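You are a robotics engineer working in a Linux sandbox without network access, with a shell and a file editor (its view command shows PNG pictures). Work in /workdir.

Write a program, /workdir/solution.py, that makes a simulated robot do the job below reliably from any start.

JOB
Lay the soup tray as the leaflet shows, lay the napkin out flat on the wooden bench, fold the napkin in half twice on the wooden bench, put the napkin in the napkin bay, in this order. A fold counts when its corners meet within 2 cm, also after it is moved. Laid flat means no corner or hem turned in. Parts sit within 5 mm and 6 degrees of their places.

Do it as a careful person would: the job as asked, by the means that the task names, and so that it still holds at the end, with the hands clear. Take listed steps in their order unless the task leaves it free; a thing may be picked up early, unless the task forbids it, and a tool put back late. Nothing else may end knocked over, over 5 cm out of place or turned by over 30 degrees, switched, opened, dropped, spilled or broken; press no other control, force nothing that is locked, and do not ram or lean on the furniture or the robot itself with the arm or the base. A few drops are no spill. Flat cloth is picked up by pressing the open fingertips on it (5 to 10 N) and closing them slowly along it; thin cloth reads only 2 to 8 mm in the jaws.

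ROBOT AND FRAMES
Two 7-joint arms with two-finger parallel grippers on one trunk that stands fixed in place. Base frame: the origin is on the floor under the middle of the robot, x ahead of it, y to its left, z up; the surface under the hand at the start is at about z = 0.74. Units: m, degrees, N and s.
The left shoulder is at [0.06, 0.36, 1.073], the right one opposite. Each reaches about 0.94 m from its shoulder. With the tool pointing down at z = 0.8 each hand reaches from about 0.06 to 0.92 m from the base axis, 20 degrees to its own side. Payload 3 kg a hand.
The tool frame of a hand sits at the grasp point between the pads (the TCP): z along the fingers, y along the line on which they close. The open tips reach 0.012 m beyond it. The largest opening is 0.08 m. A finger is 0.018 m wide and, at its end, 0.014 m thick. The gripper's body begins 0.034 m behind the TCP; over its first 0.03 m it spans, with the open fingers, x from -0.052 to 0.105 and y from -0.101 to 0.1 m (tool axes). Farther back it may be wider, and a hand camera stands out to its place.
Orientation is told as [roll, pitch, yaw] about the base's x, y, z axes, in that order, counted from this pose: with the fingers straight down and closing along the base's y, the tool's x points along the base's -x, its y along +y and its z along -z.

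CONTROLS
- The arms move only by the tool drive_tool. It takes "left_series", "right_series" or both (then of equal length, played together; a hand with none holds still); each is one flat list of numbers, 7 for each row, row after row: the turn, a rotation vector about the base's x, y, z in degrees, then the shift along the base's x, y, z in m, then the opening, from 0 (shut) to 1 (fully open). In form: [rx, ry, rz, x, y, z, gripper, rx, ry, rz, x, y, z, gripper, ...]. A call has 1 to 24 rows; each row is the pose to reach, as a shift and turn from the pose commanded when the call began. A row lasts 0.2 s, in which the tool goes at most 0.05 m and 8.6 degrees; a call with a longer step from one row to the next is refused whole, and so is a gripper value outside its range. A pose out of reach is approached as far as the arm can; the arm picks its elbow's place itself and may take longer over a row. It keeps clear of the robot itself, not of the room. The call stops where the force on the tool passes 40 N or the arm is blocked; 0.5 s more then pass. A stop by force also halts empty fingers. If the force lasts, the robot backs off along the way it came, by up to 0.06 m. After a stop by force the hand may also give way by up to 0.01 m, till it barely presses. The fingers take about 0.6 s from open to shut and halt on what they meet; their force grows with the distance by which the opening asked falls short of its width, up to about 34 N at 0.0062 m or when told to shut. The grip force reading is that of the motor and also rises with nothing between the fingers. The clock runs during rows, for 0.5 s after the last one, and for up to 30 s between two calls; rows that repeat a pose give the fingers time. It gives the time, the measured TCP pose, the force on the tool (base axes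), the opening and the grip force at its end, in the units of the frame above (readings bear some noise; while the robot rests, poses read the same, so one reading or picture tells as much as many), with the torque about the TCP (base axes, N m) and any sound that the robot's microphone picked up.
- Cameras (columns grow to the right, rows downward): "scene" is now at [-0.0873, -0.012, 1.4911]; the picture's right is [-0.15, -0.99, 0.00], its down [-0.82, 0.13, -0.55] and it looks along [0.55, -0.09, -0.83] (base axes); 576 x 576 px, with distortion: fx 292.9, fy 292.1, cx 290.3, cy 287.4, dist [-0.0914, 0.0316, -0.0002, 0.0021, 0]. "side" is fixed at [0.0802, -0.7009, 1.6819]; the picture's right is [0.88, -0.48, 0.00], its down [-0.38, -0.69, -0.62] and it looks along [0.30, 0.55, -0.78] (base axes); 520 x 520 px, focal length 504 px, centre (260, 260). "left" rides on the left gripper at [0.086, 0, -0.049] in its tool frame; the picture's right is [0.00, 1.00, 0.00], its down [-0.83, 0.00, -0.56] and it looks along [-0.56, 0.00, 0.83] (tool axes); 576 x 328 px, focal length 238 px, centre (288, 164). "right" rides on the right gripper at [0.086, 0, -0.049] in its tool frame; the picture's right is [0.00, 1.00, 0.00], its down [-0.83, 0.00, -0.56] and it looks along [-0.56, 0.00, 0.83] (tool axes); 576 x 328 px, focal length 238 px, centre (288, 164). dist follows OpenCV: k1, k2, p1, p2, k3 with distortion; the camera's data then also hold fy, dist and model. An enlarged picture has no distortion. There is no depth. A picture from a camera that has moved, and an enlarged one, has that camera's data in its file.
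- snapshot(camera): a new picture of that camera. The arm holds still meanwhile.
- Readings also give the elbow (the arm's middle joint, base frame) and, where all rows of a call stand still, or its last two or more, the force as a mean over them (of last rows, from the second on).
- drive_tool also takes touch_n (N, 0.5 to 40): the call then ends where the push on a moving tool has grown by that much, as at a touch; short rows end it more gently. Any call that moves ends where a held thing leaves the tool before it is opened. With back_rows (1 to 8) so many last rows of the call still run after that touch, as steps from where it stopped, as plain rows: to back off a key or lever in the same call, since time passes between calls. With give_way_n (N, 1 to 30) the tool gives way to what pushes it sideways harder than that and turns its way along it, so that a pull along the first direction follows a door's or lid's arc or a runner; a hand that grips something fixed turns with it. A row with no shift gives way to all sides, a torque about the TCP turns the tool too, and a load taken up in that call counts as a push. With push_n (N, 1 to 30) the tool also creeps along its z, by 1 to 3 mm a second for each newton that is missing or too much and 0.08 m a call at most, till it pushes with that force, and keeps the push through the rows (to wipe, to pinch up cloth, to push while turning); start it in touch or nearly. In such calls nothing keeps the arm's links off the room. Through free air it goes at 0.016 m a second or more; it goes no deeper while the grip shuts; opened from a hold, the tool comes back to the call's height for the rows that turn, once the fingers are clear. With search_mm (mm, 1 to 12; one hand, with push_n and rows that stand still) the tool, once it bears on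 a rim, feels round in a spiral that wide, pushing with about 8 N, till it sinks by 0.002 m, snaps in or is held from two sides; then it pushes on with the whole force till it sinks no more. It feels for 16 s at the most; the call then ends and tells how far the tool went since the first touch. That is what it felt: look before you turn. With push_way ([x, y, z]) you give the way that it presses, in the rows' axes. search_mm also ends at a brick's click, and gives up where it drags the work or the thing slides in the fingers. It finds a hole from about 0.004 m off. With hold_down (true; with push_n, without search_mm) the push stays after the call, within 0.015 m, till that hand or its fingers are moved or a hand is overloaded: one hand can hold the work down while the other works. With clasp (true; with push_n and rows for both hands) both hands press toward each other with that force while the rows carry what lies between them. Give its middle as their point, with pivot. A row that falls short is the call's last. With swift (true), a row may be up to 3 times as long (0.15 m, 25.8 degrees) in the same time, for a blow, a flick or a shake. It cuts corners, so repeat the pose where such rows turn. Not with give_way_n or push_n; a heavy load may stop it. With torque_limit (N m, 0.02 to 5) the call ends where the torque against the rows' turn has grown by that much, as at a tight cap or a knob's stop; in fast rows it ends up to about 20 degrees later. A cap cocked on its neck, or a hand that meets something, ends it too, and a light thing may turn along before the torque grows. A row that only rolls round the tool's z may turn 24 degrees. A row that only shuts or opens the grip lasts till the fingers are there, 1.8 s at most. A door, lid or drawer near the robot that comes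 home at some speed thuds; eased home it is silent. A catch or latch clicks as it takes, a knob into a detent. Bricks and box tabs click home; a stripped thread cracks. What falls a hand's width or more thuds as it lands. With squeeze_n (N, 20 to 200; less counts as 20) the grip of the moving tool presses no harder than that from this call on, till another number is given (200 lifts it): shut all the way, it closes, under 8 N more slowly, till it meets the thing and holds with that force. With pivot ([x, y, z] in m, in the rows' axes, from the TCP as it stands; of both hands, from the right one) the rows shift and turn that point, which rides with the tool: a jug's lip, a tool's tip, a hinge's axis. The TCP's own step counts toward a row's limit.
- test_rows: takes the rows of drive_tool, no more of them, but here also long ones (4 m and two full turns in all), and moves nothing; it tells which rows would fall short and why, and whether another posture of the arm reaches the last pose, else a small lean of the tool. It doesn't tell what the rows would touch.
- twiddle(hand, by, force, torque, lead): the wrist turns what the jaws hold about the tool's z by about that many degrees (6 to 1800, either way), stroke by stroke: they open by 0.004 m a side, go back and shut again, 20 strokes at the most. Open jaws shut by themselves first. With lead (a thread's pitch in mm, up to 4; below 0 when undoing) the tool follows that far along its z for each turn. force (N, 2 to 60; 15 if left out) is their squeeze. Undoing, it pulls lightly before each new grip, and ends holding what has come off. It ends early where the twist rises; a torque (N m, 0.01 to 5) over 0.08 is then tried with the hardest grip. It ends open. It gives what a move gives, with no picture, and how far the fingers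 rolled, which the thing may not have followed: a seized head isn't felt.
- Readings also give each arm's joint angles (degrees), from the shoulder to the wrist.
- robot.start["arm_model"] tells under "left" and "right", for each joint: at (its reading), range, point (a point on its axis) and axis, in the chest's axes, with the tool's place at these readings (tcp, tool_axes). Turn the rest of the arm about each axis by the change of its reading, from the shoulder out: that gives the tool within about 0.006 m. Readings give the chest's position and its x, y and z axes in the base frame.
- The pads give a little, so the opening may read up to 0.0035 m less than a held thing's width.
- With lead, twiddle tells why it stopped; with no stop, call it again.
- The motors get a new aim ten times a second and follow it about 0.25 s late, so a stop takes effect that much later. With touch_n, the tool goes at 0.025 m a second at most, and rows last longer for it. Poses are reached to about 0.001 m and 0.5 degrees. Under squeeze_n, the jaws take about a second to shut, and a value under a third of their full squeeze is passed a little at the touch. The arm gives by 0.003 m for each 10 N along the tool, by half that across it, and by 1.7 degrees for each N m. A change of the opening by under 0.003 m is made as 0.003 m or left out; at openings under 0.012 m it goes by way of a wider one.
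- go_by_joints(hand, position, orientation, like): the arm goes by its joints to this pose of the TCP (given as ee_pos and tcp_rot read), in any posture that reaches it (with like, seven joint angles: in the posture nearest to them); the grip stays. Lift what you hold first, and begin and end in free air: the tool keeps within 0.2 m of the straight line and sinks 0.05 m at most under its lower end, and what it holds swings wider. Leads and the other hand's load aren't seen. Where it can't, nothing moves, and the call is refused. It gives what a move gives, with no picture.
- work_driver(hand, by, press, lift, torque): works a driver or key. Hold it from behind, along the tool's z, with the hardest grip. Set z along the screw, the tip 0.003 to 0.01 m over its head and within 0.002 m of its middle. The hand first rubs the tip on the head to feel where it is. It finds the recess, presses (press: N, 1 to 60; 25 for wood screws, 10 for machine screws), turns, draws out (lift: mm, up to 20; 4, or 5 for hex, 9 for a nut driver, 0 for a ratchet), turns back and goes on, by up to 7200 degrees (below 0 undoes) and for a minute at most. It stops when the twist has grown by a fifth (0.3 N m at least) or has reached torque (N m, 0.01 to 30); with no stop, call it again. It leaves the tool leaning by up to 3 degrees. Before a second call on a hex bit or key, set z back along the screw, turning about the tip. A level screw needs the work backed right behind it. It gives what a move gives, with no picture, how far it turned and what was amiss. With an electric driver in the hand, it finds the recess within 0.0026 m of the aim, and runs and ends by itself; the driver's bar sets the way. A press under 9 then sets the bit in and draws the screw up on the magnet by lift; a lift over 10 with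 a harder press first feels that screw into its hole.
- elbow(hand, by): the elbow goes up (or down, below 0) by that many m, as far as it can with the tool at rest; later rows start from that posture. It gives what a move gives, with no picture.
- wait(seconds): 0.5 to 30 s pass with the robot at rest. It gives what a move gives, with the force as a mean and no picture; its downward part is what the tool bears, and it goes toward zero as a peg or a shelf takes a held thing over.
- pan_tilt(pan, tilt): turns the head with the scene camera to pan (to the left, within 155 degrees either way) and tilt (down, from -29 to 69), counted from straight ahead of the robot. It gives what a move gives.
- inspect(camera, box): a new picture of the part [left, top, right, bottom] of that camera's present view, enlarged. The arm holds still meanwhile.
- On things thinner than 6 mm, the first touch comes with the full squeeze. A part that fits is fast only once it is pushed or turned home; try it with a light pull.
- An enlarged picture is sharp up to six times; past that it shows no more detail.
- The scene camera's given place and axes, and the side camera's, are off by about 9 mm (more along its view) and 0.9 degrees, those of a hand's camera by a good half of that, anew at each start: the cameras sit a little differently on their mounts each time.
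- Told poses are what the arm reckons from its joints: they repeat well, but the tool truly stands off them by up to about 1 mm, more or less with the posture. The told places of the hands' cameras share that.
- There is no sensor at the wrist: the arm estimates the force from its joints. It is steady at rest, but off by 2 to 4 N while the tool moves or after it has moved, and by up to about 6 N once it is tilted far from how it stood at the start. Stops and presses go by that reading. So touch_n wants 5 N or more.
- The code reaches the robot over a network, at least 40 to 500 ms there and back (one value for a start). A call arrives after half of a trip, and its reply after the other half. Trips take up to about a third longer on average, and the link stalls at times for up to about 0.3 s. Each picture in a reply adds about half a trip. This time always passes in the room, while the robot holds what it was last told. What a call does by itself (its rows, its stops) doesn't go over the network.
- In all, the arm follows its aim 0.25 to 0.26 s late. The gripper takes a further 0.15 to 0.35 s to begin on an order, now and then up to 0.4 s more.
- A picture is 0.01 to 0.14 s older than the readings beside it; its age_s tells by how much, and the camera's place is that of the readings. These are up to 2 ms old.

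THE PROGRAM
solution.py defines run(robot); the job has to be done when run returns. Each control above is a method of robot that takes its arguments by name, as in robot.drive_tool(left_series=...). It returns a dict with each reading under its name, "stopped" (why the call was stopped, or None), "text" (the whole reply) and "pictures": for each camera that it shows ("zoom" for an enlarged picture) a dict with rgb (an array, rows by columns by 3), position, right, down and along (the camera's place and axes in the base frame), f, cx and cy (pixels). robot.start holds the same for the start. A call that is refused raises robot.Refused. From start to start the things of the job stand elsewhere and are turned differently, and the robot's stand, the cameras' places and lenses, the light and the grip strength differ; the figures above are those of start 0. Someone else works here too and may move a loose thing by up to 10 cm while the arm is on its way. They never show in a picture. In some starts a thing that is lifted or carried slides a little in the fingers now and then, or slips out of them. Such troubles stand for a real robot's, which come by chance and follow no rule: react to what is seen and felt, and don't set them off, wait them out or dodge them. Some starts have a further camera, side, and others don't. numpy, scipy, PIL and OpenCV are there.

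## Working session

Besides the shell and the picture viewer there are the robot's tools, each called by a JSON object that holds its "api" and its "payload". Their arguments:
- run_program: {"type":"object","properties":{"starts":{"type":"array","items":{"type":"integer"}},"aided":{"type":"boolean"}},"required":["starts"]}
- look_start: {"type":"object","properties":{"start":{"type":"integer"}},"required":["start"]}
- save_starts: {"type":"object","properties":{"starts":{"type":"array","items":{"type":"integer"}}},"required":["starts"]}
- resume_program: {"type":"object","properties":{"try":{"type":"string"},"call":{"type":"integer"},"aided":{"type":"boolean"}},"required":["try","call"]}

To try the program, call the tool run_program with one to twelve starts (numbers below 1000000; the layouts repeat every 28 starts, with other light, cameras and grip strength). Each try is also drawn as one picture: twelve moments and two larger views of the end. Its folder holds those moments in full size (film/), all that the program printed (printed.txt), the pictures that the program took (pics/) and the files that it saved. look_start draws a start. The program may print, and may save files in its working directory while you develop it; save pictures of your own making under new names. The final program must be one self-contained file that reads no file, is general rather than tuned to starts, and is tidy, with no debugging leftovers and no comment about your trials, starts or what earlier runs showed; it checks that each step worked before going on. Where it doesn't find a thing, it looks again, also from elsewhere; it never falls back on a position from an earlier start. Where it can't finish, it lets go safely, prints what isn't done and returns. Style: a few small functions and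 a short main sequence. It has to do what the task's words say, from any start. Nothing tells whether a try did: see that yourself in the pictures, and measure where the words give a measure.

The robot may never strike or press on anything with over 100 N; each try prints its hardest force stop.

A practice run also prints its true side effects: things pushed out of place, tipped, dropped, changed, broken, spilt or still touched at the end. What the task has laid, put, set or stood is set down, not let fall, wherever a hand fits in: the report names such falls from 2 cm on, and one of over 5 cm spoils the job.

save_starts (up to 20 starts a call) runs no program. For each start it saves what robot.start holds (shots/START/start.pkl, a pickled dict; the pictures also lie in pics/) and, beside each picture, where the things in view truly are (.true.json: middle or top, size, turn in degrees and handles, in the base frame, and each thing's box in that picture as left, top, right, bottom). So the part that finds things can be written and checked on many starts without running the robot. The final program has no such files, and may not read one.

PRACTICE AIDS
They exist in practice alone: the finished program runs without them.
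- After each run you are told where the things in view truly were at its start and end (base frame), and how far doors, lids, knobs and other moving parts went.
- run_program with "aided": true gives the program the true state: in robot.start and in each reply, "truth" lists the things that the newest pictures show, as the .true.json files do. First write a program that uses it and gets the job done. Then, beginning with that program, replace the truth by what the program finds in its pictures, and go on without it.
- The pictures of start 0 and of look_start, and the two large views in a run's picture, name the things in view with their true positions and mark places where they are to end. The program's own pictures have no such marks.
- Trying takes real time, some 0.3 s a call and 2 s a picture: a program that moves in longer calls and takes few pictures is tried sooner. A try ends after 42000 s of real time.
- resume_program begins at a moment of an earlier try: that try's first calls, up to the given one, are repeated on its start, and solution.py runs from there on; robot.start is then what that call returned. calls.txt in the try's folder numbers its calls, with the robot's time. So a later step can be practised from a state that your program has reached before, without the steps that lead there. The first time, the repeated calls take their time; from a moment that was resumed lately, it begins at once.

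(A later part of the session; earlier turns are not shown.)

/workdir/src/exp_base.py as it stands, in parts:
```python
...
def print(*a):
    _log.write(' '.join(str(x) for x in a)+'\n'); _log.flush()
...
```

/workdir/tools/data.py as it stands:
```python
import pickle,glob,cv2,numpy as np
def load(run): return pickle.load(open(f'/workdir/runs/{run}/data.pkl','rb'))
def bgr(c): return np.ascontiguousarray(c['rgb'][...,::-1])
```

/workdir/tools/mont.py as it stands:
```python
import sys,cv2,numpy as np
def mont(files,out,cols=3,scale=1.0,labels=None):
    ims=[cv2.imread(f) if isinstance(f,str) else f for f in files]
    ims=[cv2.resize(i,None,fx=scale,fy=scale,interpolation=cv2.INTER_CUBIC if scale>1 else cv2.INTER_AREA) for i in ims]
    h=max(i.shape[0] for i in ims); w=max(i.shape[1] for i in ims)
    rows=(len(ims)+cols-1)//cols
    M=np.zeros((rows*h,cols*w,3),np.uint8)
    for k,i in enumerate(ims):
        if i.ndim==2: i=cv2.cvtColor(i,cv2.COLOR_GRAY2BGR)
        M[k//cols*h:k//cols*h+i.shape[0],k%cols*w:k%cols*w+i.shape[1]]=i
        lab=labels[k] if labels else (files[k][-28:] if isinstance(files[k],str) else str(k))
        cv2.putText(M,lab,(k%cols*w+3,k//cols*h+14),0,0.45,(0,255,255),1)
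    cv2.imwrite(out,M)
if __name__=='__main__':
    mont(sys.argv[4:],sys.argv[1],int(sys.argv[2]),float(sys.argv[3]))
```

View /workdir/view/a.png

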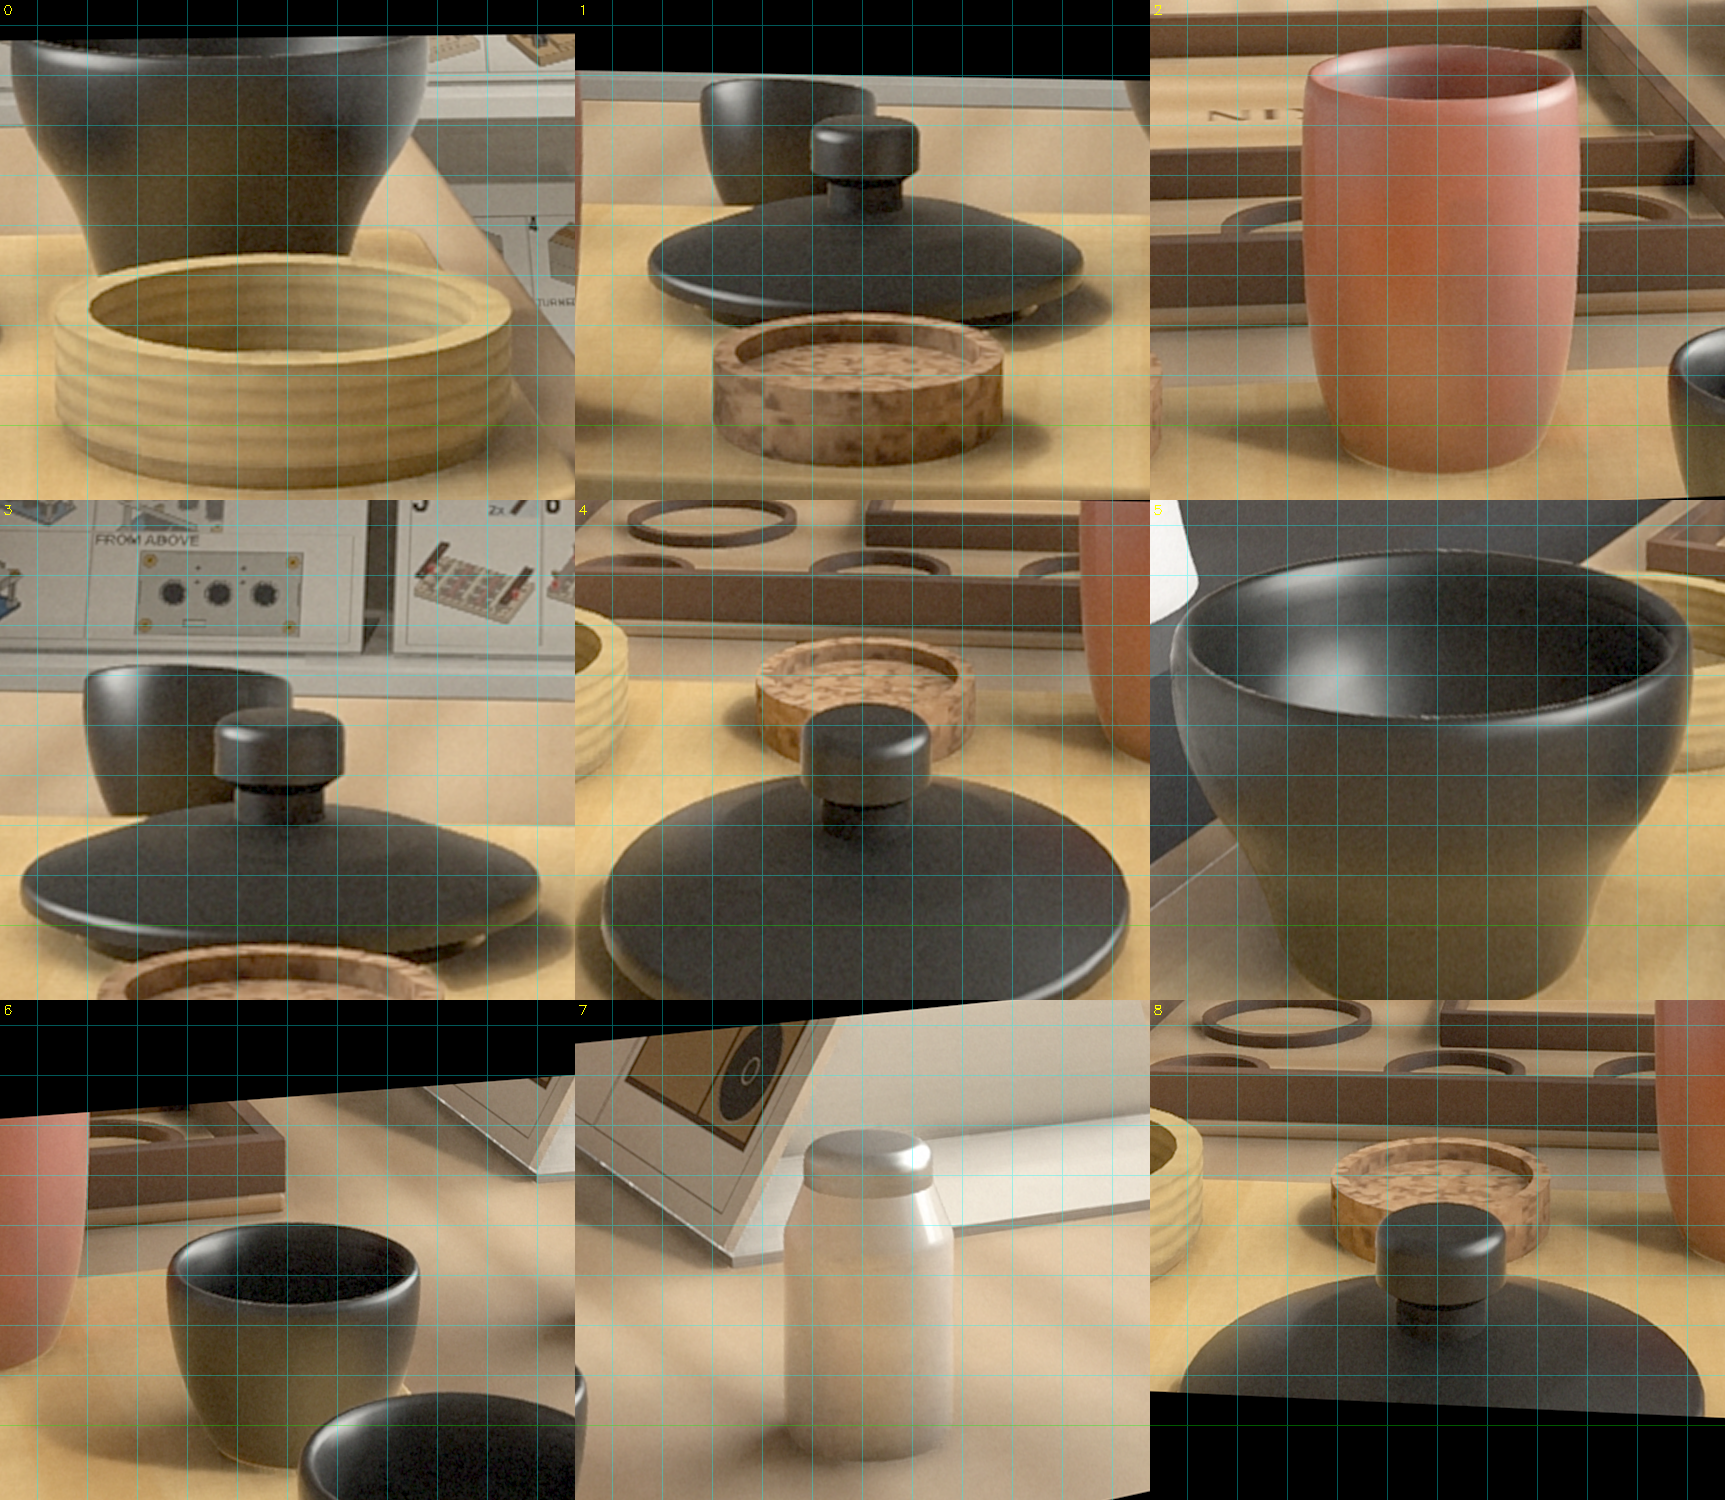

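```bash
cd /workdir && mkdir -p part && cat > part/10_basics.py <<'E'
"""Lay the soup tray, then spread the napkin, fold it twice and put it in the napkin bay."""
import itertools

import cv2
import numpy as np
from scipy.ndimage import map_coordinates
from scipy.optimize import least_squares
from scipy.spatial.transform import Rotation as Rot

BENCH = 0.74
UP = np.array([0.0, 0.0, 1.0])
DOWN = np.diag([-1.0, 1.0, -1.0])
HANDS = ("left", "right")


class Unfinished(Exception):
    """A step that could not be done."""


# ---------------------------------------------------------------- geometry

def unit(v):
    return v / (np.linalg.norm(v, axis=-1, keepdims=True) + 1e-12)


def at(xy, z):
    return np.array([xy[0], xy[1], z])


def heading(v):
    return np.degrees(np.arctan2(v[1], v[0]))


def towards(degrees):
    return np.array([np.cos(np.radians(degrees)), np.sin(np.radians(degrees))])


def turn(axis, degrees):
    return Rot.from_rotvec(unit(np.asarray(axis, float)) * degrees, degrees=True).as_matrix()


def angle(a, b):
    return np.degrees(np.arccos(np.clip(unit(a) @ unit(b), -1, 1)))


def swing(a, b):
    """The smallest rotation that takes direction a to direction b."""
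    return turn(np.cross(a, b), angle(a, b))


def tool(yaw, pitch=0.0):
    """Fingers down, the camera towards yaw + 180; pitch raises the camera's side."""
    return turn(UP, yaw) @ turn([0, 1, 0], pitch) @ DOWN


def distance(a, b):
    return np.linalg.norm(np.subtract(a[:2], b[:2]))
E
cat > part/20_views.py <<'E'


# ---------------------------------------------------------------- pictures

class View:
    """A picture and its camera; mount is the camera's offset (turn, shift) in its own axes."""

    def __init__(self, picture, mount=np.zeros(6)):
        self.picture = picture
        self.rgb = picture["rgb"].astype(np.float32)
        self.smooth = cv2.GaussianBlur(self.rgb, (0, 0), 0.7)
        self.told = Rot.from_matrix([picture[k] for k in ("right", "down", "along")]).as_matrix()
        self.free = np.ones(self.rgb.shape[:2], np.uint8)
        self.remount(mount)

    def remount(self, mount):
        self.eye = self.picture["position"] + mount[3:] @ self.told
        self.axes = Rot.from_rotvec(-mount[:3]).as_matrix() @ self.told

    def project(self, points):
        q = (points - self.eye) @ self.axes.T
        return q[..., :2] / np.maximum(q[..., 2:], 1e-3) * self.picture["f"] + [self.picture["cx"], self.picture["cy"]]

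    def sample(self, image, pixels):
        """The image's values at these pixels, zero outside the picture."""
        flat = (pixels - 0.5).astype(np.float32).reshape(-1, pixels.shape[-2] if pixels.ndim > 2 else 1, 2)
        return cv2.remap(image, flat, None, cv2.INTER_LINEAR).reshape(pixels.shape[:-1] + image.shape[2:])

    def sees(self, points):
        return self.sample(self.free, self.project(points)) > 0

    def scale(self, points):
        """Pixels for each metre at these points."""
        return self.picture["f"] / np.maximum((points - self.eye) @ self.axes[2], 0.02)


class Edges:
    """Where a model's edges show in a view, sought along their normals within reach (m)."""

    def __init__(self, view, points, tangents, outward, reach, contrast):
        pixels = view.project(points)
        along = unit(view.project(points + 1e-4 * tangents) - pixels)
        normal = along[:, ::-1] * [1, -1]
        normal *= np.sign(((view.project(points + 1e-4 * outward) - pixels) * normal).sum(1) + 1e-12)[:, None]
        span = max(1.5, reach * np.median(view.scale(points)))
        steps = np.linspace(-span, span, 2 * int(min(3 * span, 24)) + 1)
        line = pixels[:, None] + steps[:, None] * normal[:, None]
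        gap = max(0.8, span / 12) * normal[:, None]
        step = contrast(view.sample(view.smooth, line - gap), view.sample(view.smooth, line + gap))
        best = np.clip((step * (1 - 0.4 * (steps / span) ** 2)).argmax(1), 1, len(steps) - 2)
        before, peak, after = (step[np.arange(len(best)), best + k] for k in (-1, 0, 1))
        summit = np.clip((after - before) / (2 * np.maximum(2 * peak - before - after, 1e-6)), -1, 1)
        self.view, self.normal = view, normal
        self.found = pixels + (steps[best] + summit * (steps[1] - steps[0]))[:, None] * normal
        self.shown = view.sample(view.free, line[:, [0, -1]]).all(1)
        self.weight = np.clip(peak, 0, 1) * self.shown

    def misses(self, points):
        """How far, in pixels, the points lie from the edges that were found."""
        return ((self.view.project(points) - self.found) * self.normal).sum(1)


def darker_inside(inner, outer):
    return (outer - inner).sum(-1) / (0.08 * (outer + inner).sum(-1) + 20)


def any_change(inner, outer):
    change = np.log((outer + 12) / (inner + 12))
    light = change.mean(-1, keepdims=True)
    return np.sqrt((light[..., 0] / 0.14) ** 2 + (((change - light) / 0.07) ** 2).sum(-1))
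E
cat > part/30_tray.py <<'E'


# ---------------------------------------------------------------- the tray

FLOOR = BENCH + 0.006
RING_HEIGHT = 0.0043
RINGS = {"dish 1": (-0.120, 0.100, 0.0213), "dish 2": (-0.045, 0.100, 0.0213), "dish 3": (0.030, 0.100, 0.0213),
         "shaker": (0.118, 0.110, 0.0183), "coaster": (0.105, 0.028, 0.0303), "stand": (0.100, -0.082, 0.0465)}
WALLS = [(-0.165, -0.15, -0.1587, 0.15, 0.016), (0.1587, -0.15, 0.165, 0.15, 0.016),
         (-0.165, -0.15, 0.165, -0.1437, 0.016), (-0.165, 0.1437, 0.165, 0.15, 0.016),
         (0.034, -0.15, 0.040, 0.055, 0.013), (-0.165, 0.049, 0.040, 0.055, 0.013)]
BAY = np.array([-0.0625, -0.0475])


def tray_edges():
    """Rows of x, y, the normal out of the dark wood, and its height, in the tray's frame."""
    rows = []
    for (x, y, radius), a in itertools.product(RINGS.values(), range(0, 360, 12)):
        n = towards(a)
        rows += [[*([x, y] + radius * n), *-n, RING_HEIGHT], [*([x, y] + (radius + 0.0042) * n), *n, RING_HEIGHT]]
    for (x0, y0, x1, y1, height), s in itertools.product(WALLS, np.linspace(0.08, 0.92, 24)):
        x, y = x0 + s * (x1 - x0), y0 + s * (y1 - y0)
        rows += [[x0, y, -1, 0, height], [x1, y, 1, 0, height]] if x1 - x0 < y1 - y0 else \
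                [[x, y0, 0, -1, height], [x, y1, 0, 1, height]]
    return np.array(rows)


TRAY_EDGES = tray_edges()


def on_tray(tray, xy):
    """A place in the tray's frame, in the base frame; tray is (x, y, yaw)."""
    return np.asarray(xy)[..., :2] @ turn(UP, tray[2])[:2, :2].T + tray[:2]


def tray_outline(tray, view):
    """Walls that face the camera end at the floor, the others at their top."""
    xy = on_tray(tray, TRAY_EDGES)
    outward = np.c_[on_tray([0, 0, tray[2]], TRAY_EDGES[:, 2:4]), np.zeros(len(xy))]
    hidden = ((view.eye[:2] - xy) * outward[:, :2]).sum(1) < 0
    return np.c_[xy, FLOOR + TRAY_EDGES[:, 4] * hidden], np.cross(UP, outward), outward


def fit_tray(tray, views, mount=None, reaches=(0.008, 0.004, 0.002)):
    """Refine the tray's pose, and the camera's mount if given. Returns both and the share of edges that fit."""
    guess = np.r_[tray, [] if mount is None else mount]
    slack = np.array([0.02, 0.02, 5] + [0.01] * (len(guess) - 3))

    def misses(x):
        if mount is not None:
            for view in views:
                view.remount(x[3:])
        return [e.misses(tray_outline(x, e.view)[0]) for e in edges]

    def residuals(x):
        return np.concatenate([m * e.weight for m, e in zip(misses(x), edges)] + [(x - guess) / slack])

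    x = guess
    for reach in reaches:
        edges = [Edges(v, *tray_outline(x, v), reach, darker_inside) for v in views]
        x = least_squares(residuals, x, loss="soft_l1", f_scale=0.4, x_scale=slack, max_nfev=8).x
        fits = np.concatenate([((abs(m) < 1.2) * e.weight)[e.shown] for m, e in zip(misses(x), edges)])
    return x[:3], x[3:], fits.sum() / max(len(fits), 40)


def ground(view, image, z, corner, size, pitch):
    """The image as seen from straight above on the plane z; rows run along x, columns along y."""
    x, y = np.meshgrid(*(corner[k] + pitch * np.arange(size[k]) for k in (0, 1)), indexing="ij")
    return view.sample(image, view.project(np.dstack([x, y, np.full_like(x, z)])))


def search_tray(view):
    """The pose at which thin dark lines match the tray's rings and walls best."""
    pitch, corner = 0.003, np.array([0.0, -0.8])
    grey = np.log(ground(view, view.smooth.mean(2), FLOOR + 0.005, corner, (360, 520), pitch) + 10)
    lines = np.minimum(cv2.morphologyEx(grey, cv2.MORPH_BLACKHAT, np.ones((7, 7))), 0.5)
    lines = cv2.GaussianBlur(lines, (0, 0), 1.0)
    best = (-np.inf,)
    for yaw in range(0, 360, 3):
        stencil = np.zeros((161, 161), np.float32)
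        cells = np.round(on_tray([0, 0, yaw], TRAY_EDGES) / pitch).astype(int) + 80
        np.add.at(stencil, tuple(cells.T), 1)
        _, score, _, (j, i) = cv2.minMaxLoc(cv2.filter2D(lines, -1, stencil - cv2.GaussianBlur(stencil, (0, 0), 5),
                                                         borderType=cv2.BORDER_CONSTANT))
        best = max(best, (score, *(corner + pitch * np.array([i, j])), yaw))
    return np.array(best[1:])
E
cat > dev/lib.py <<'E'
import sys,glob,time,pickle; sys.path.insert(0,'/workdir/tools')
from data import load,bgr
from mont import mont
_src=''.join(open(f).read() for f in sorted(glob.glob('/workdir/part/*.py')))
open('/tmp/_all.py','w').write(_src)
exec(compile(_src,'/tmp/_all.py','exec'))
np.set_printoptions(suppress=True,precision=4,linewidth=160)
def dots(im,uv,col=(0,255,0),r=10):
    for u in np.clip(uv,-100,2000): cv2.circle(im,(int((u[0]-.5)*16),int((u[1]-.5)*16)),r,col,-1,cv2.LINE_AA,4)
KIND={'straw bowl stand':'stand','clay soup bowl':'bowl','soup bowl lid':'lid','sauce dish':'dish','cork coaster':'coaster','red clay tumbler':'tumbler','salt shaker':'shaker'}
E
cat > dev/t1.py <<'E'
from lib import *
M={}
for s in (0,1,5,12,13,26):
    d=load('036_start%d'%s); t=[x for x in d[0]['truth'] if x['name']=='soup tray'][0]
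    t0=time.time(); v=[View(d[i]) for i in (0,2,3)]
    tr=search_tray(v[0]); t1=time.time()
    tr1,_,q1=fit_tray(tr,v[:1])
    tr2,m,q=fit_tray(tr1,v,np.zeros(6),(0.014,0.01,0.006,0.003,0.002))
    print(s,t['centre'][:2],t['yaw'],tr,tr1,round(q1,2),tr2,round(q,2),np.degrees(m[:3]).round(2),(m[3:]*1000).round(1),round(t1-t0,1),round(time.time()-t1,1))
    v=[View(d[i]) for i in (10,11)]
    tr3,ml,q=fit_tray(tr2,v,np.zeros(6),(0.014,0.01,0.006,0.003,0.002)); print('   left',tr3,q,np.degrees(ml[:3]).round(2),(ml[3:]*1000).round(1))
    M[s]=(m,ml,tr2)
pickle.dump(M,open('dev/mounts.pkl','wb'))
E
python dev/t1.py
```

```text
0 [0.437, -0.112] 179.0 [  0.432  -0.107 180.   ] [  0.4339  -0.1086 179.5272] 0.93 [  0.4377  -0.1135 179.5403] 0.91 [-0.12 -0.39 -0.07] [-1.5  2.7  0. ] 1.9 0.3
   left [  0.4364  -0.1123 179.8869] 0.90584695 [-0.14  0.23  0.15] [-4.6  7.2  6.6]
1 [0.436, -0.153] -178.0 [  0.441  -0.146 183.   ] [  0.4434  -0.1468 181.7287] 0.74 [  0.4347  -0.1535 181.4827] 0.87 [ 0.52 -0.18  0.16] [-2.9 -3.5 -6.1] 1.8 0.3
   left [  0.4356  -0.1536 181.5879] 0.87966317 [-0.04 -0.11 -0.06] [-1.6  4.3 11.9]
5 [0.422, -0.096] -95.0 [  0.42   -0.092 264.   ] [  0.4207  -0.0918 264.9696] 0.89 [  0.4222  -0.0957 264.5893] 0.86 [-0.19 -0.09  0.33] [-3.   0.1 -1.7] 1.9 0.3
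   left [  0.4224  -0.0961 264.7022] 0.8574394 [ 0.21 -0.17 -0.08] [-0.2  1.6 -2.3]
12 [0.433, -0.073] 5.0 [ 0.438 -0.074  6.   ] [ 0.4365 -0.0737  4.8219] 0.9 [ 0.4331 -0.0735  4.2373] 0.87 [ 0.29 -0.17  0.57] [ 1.1 -0.7 -4.3] 1.9 0.4
   left [ 0.4329 -0.0742  4.5433] 0.83802277 [0.28 0.15 0.07] [-1.2  1.4 -8.8]
13 [0.462, -0.02] 87.0 [ 0.465 -0.02  87.   ] [ 0.4638 -0.0216 86.7024] 0.66 [ 0.4615 -0.0194 86.8131] 0.83 [ 0.   -0.18 -0.05] [ 2.2 -1.3 -8.7] 1.7 0.3
   left [ 0.4618 -0.0196 86.1974] 0.76430106 [ 0.14 -0.77 -0.08] [ 2.4  4.4 -1.5]
26 [0.422, -0.038] -83.0 [  0.42   -0.029 279.   ] [  0.4216  -0.0286 277.2246] 0.66 [  0.4209  -0.0378 277.1358] 0.86 [ 0.03 -0.6   0.03] [-5.1  0.2 10.1] 1.7 0.3
   left [  0.4218  -0.0386 276.8123] 0.8826466 [ 0.7  -0.37 -0.09] [-7.   2.6  2. ]
```

```bash
cd /workdir && cat > part/40_ware.py <<'E'


# ---------------------------------------------------------------- the tableware

class Shape:
    """A turned piece, given by its cross-section (radius, height in mm), from the foot round to the inside."""

    def __init__(self, section, inner_edges=False):
        corners = np.array(section) / 1000
        self.radius, self.height = corners.max(0)
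        self.inner_edges = inner_edges
        self.section = np.vstack([np.linspace(a, b, int(np.linalg.norm(b - a) / 0.006) + 1, endpoint=False)
                                  for a, b in zip(corners, corners[1:])] + [corners[-1:]])
        ring = np.c_[towards(np.arange(0, 360, 7.5)).T, np.zeros(48)]
        radii, heights = self.section.T[:, :, None, None]
        self.skin = radii * ring + (heights - self.height / 2) * UP
        self.round = np.broadcast_to(np.cross(UP, ring), self.skin.shape)
        self.slope = unit(np.diff(self.skin, axis=0))
        self.normal = np.cross(self.round[1:], self.slope)
        self.sharp = (self.normal[1:] * self.normal[:-1]).sum(-1) < 0.3
        self.solid = cv2.fillPoly(np.zeros((300, 240), np.uint8), [np.int32(corners * 4000 + [0, 4])], 1)
        self.solid = cv2.erode(self.solid, np.ones((3, 3)))

    def holds(self, points):
        rows = np.clip((points[..., 2] + self.height / 2) * 4000 + 4.5, 0, 299).astype(int)
        return self.solid[rows, np.minimum(np.hypot(points[..., 0], points[..., 1]) * 4000 + 0.5, 239).astype(int)] > 0

    def outline(self, eye):
        """Points, tangents and outward directions of the edges seen from eye, all in the piece's frame."""
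        front = ((eye - self.skin[:-1]) * self.normal).sum(-1) > 0
        rims = (front[1:] != front[:-1]) | (self.sharp & front[1:] & self.inner_edges)
        flanks = front != np.roll(front, 1, axis=1)
        points = np.vstack([self.skin[1:-1][rims], (self.skin[1:] + self.skin[:-1])[flanks] / 2])
        tangents = np.vstack([self.round[1:-1][rims], self.slope[flanks]])
        outward = np.vstack([(self.normal[1:] + self.normal[:-1])[rims], self.normal[flanks]])
        steps = np.arange(0.003, 2.2 * self.radius, 0.002)
        steps = steps if self.inner_edges else np.r_[steps, -steps]
        seen = ~self.holds(points[:, None] + steps[:, None] * unit(eye - points)[:, None]).any(1)
        return points[seen], tangents[seen], outward[seen]


SHAPES = {
    "coaster": Shape([(0, 0), (29, 0), (29, 15), (24.7, 15), (24.7, 10), (0, 10)], inner_edges=True),
    "stand": Shape([(0, 0), (45.5, 0), (45.5, 24), (38.5, 24), (38.5, 4), (0, 4)], inner_edges=True),
    "bowl": Shape([(0, 0), (30.5, 0), (33, 8), (36, 15), (45, 30), (50, 41), (52, 52), (51.5, 59), (49.5, 62),
                   (48, 60), (47.5, 48), (41, 31), (29, 10), (0, 6)]),
    "lid": Shape([(0, 0), (42, 0), (42, 6), (51.5, 6), (52, 9), (30, 18), (9, 23), (9, 30), (13, 30), (13, 40),
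                  (11, 42), (0, 42)]),
    "dish": Shape([(0, 0), (18.3, 0), (22.3, 9), (24.7, 20), (25.6, 29), (24.8, 33), (23.5, 34), (22.3, 32),
                   (21, 18), (16, 5), (0, 5)]),
    "shaker": Shape([(0, 0), (16, 0), (17, 1.5), (17, 38), (13.2, 48), (13, 56), (11, 58), (0, 58)]),
    "tumbler": Shape([(0, 0), (22.5, 0), (25.3, 9), (27.3, 25), (27.9, 50), (27.2, 68), (26, 72), (24.5, 71),
                      (24.5, 25), (20, 6), (0, 6)]),
}


class Piece:
    """A piece of tableware: the middle of its axis, and the axis from its foot to its top."""

    def __init__(self, kind, middle, axis=UP):
        self.kind, self.shape, self.middle, self.axis = kind, SHAPES[kind], np.array(middle), unit(np.array(axis))
        self.axes = swing(UP, self.axis)

    def place(self, points):
        return points @ self.axes.T + self.middle

    def level(self, height):
        """The point of the axis that far above the foot."""
        return self.middle + (height - self.shape.height / 2) * self.axis

    def skin(self):
        return self.place(self.shape.skin[:, ::2].reshape(-1, 3))

    def tilt(self):
        return angle(self.axis, UP)

    def nudged(self, x):
        return Piece(self.kind, self.middle + x[:3], self.axes @ [x[3], x[4], 1])

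    def cover(self, view, grow=0):
        """The pixels that the piece fills."""
        mask = np.zeros(view.free.shape, np.uint8)
        if (self.middle - view.eye) @ view.axes[2] > 0.03:
            hull = cv2.convexHull(np.int32(np.clip(view.project(self.skin()), -4000, 4000)))
            cv2.fillConvexPoly(mask, hull, 1)
            if grow:
                cv2.polylines(mask, [hull], True, 1, 2 * grow)
        return mask
E
cat > dev/t2.py <<'E'
from lib import *
M=pickle.load(open('dev/mounts.pkl','rb'))
ims=[]
for s in M:
    d=load('036_start%d'%s); T=[]
    for c in d:
        for t in c['truth']:
            if t['name'] in KIND and t not in T: T.append(t)
    P=[Piece(KIND[t['name']],t['centre']) for t in T if t['tilt']<3]
    row=[]
    for i in (5,7,9):
        v=View(d[i],M[s][0]); f=np.log(cv2.GaussianBlur(v.rgb,(0,0),1)+6)
        F=np.dstack([f[...,0]-f[...,1],f[...,1]-f[...,2],f.mean(2)])
        if i==9:
            print(s,'median',np.median(F.reshape(-1,3),0).round(2))
            b=np.array([[x,y,.74] for x in np.arange(.3,.7,.01) for y in np.arange(-.75,-.25,.01)]); bd=[t for c in d for t in c['truth'] if 'board' in t['name']][0]['centre']
            cov=sum(Piece(KIND[t['name']],t['centre']).cover(v,8) for t in T)
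            ok=v.sees(b)&(v.sample(cov,v.project(b))==0); on=(abs(b[:,0]-bd[0])<.15)&(abs(b[:,1]-bd[1])<.11); off=(abs(b[:,0]-bd[0])>.18)|(abs(b[:,1]-bd[1])>.13)
            for n,k in(('board',on),('bench',off)): print('   ',n.ljust(8),np.percentile(v.sample(F,v.project(b[ok&k])),[15,50,85],axis=0).T.round(2).tolist())
            for p in P:
                m=cv2.erode(p.cover(v),np.ones((3,3)))>0
                if m.sum()>50 and (p.kind!='dish' or 'd' not in row): print('   ',p.kind.ljust(8),np.percentile(F[m],[15,50,85],axis=0).T.astype(float).round(2).tolist()); row.append(p.kind[0])
            im=bgr(d[i])
            for p in P: dots(im,v.project(p.place(p.shape.outline((v.eye-p.middle)@p.axes)[0])),r=6)
            if s in(0,5,12,13): ims+=[im,np.uint8(np.clip((F-np.median(F.reshape(-1,3),0))*[400,300,80]+128,0,255))[...,::-1].copy()]
mont(ims,'view/a.png',2,1.3)
E
python dev/t2.py
```

```text
0 median [0.22 0.3  4.71]
    board    [[0.26, 0.28, 0.31], [0.55, 0.59, 0.64], [4.61, 4.82, 4.88]]
    bench    [[0.19, 0.23, 0.26], [0.26, 0.36, 0.39], [4.48, 4.77, 4.88]]
    stand    [[0.23, 0.27, 0.3], [0.57, 0.6, 0.64], [4.24, 4.55, 4.84]]
    bowl     [[-0.01, 0.04, 0.17], [0.05, 0.11, 0.24], [2.15, 2.76, 3.54]]
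    lid      [[0.02, 0.08, 0.14], [0.07, 0.15, 0.23], [2.96, 3.19, 3.87]]
    dish     [[0.0, 0.06, 0.25], [-0.01, 0.09, 0.36], [1.95, 2.37, 3.7]]
    coaster  [[0.35, 0.38, 0.41], [0.44, 0.46, 0.5], [4.32, 4.5, 4.63]]
    tumbler  [[0.5, 0.83, 1.19], [0.16, 0.29, 0.48], [2.43, 2.76, 4.13]]
    shaker   [[0.01, 0.23, 0.26], [0.06, 0.32, 0.36], [4.23, 4.45, 5.2]]
1 median [0.26 0.35 4.8 ]
    board    [[0.26, 0.29, 0.31], [0.53, 0.58, 0.62], [4.92, 5.04, 5.1]]
    bench    [[0.24, 0.26, 0.29], [0.3, 0.35, 0.38], [4.21, 4.81, 4.94]]
    stand    [[0.26, 0.29, 0.31], [0.57, 0.6, 0.63], [4.38, 4.7, 4.95]]
    lid      [[0.07, 0.14, 0.21], [0.09, 0.17, 0.27], [3.05, 3.28, 4.04]]
    dish     [[0.07, 0.15, 0.31], [0.03, 0.13, 0.44], [1.99, 3.06, 3.83]]
    tumbler  [[0.59, 0.88, 1.46], [0.25, 0.47, 0.61], [2.55, 3.9, 4.37]]
    shaker   [[0.07, 0.25, 0.34], [0.08, 0.3, 0.42], [4.38, 4.62, 5.26]]
5 median [0.2  0.33 5.04]
    board    [[0.21, 0.23, 0.26], [0.5, 0.57, 0.62], [4.93, 5.06, 5.21]]
    bench    [[0.18, 0.21, 0.23], [0.28, 0.36, 0.39], [4.8, 5.09, 5.2]]
    stand    [[0.21, 0.24, 0.26], [0.56, 0.6, 0.64], [4.37, 4.85, 5.15]]
    bowl     [[-0.03, 0.04, 0.17], [0.07, 0.13, 0.29], [2.69, 3.3, 4.0]]
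    lid      [[-0.02, 0.07, 0.1], [0.05, 0.15, 0.2], [3.49, 3.59, 4.35]]
    dish     [[-0.0, 0.09, 0.25], [0.03, 0.12, 0.38], [2.03, 2.73, 3.74]]
    coaster  [[0.31, 0.33, 0.36], [0.4, 0.43, 0.46], [4.45, 4.62, 4.77]]
    tumbler  [[0.53, 0.73, 1.12], [0.28, 0.53, 0.7], [2.8, 4.1, 4.44]]
    shaker   [[0.0, 0.16, 0.2], [0.02, 0.3, 0.34], [4.77, 5.0, 5.53]]
12 median [0.18 0.25 4.86]
    board    [[0.21, 0.24, 0.25], [0.44, 0.49, 0.54], [4.79, 4.9, 4.98]]
    bench    [[0.15, 0.19, 0.22], [0.21, 0.27, 0.3], [4.63, 4.85, 4.96]]
    stand    [[0.19, 0.23, 0.25], [0.46, 0.5, 0.53], [4.25, 4.54, 4.95]]
    bowl     [[-0.02, 0.03, 0.16], [0.0, 0.06, 0.22], [2.47, 3.04, 3.79]]
    lid      [[0.0, 0.05, 0.1], [0.02, 0.07, 0.15], [3.28, 3.52, 4.29]]
    dish     [[-0.01, 0.06, 0.22], [-0.0, 0.06, 0.4], [2.02, 2.7, 4.02]]
    coaster  [[0.3, 0.33, 0.35], [0.35, 0.37, 0.4], [4.37, 4.55, 4.7]]
    tumbler  [[0.5, 0.81, 1.18], [0.21, 0.38, 0.52], [2.72, 3.21, 4.38]]
13 median [0.26 0.41 4.88]
    board    [[0.27, 0.3, 0.32], [0.55, 0.62, 0.67], [4.92, 5.04, 5.17]]
    bench    [[0.24, 0.27, 0.32], [0.37, 0.41, 0.45], [4.55, 4.9, 5.03]]
    stand    [[0.24, 0.3, 0.34], [0.59, 0.63, 0.7], [4.32, 4.57, 5.06]]
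    lid      [[0.04, 0.11, 0.14], [0.12, 0.2, 0.25], [3.45, 3.64, 4.18]]
    dish     [[0.04, 0.13, 0.27], [0.1, 0.2, 0.43], [2.16, 3.05, 4.07]]
    coaster  [[0.38, 0.41, 0.44], [0.49, 0.53, 0.57], [4.45, 4.62, 4.77]]
    tumbler  [[0.57, 0.88, 1.22], [0.36, 0.51, 0.72], [2.84, 3.39, 4.48]]
26 median [0.22 0.37 4.89]
    board    [[0.23, 0.25, 0.27], [0.53, 0.58, 0.65], [4.83, 5.02, 5.1]]
    bench    [[0.2, 0.22, 0.24], [0.32, 0.38, 0.41], [4.57, 4.92, 5.03]]
    bowl     [[-0.01, 0.04, 0.17], [0.1, 0.17, 0.29], [2.37, 3.03, 3.76]]
    lid      [[0.0, 0.06, 0.12], [0.1, 0.18, 0.25], [3.25, 3.44, 4.31]]
    dish     [[-0.01, 0.05, 0.17], [0.05, 0.11, 0.3], [2.03, 2.61, 4.04]]
    tumbler  [[0.53, 0.71, 1.4], [0.3, 0.51, 0.67], [2.83, 3.92, 4.31]]
    shaker   [[0.01, 0.19, 0.23], [0.03, 0.32, 0.4], [4.6, 4.83, 5.51]]
```

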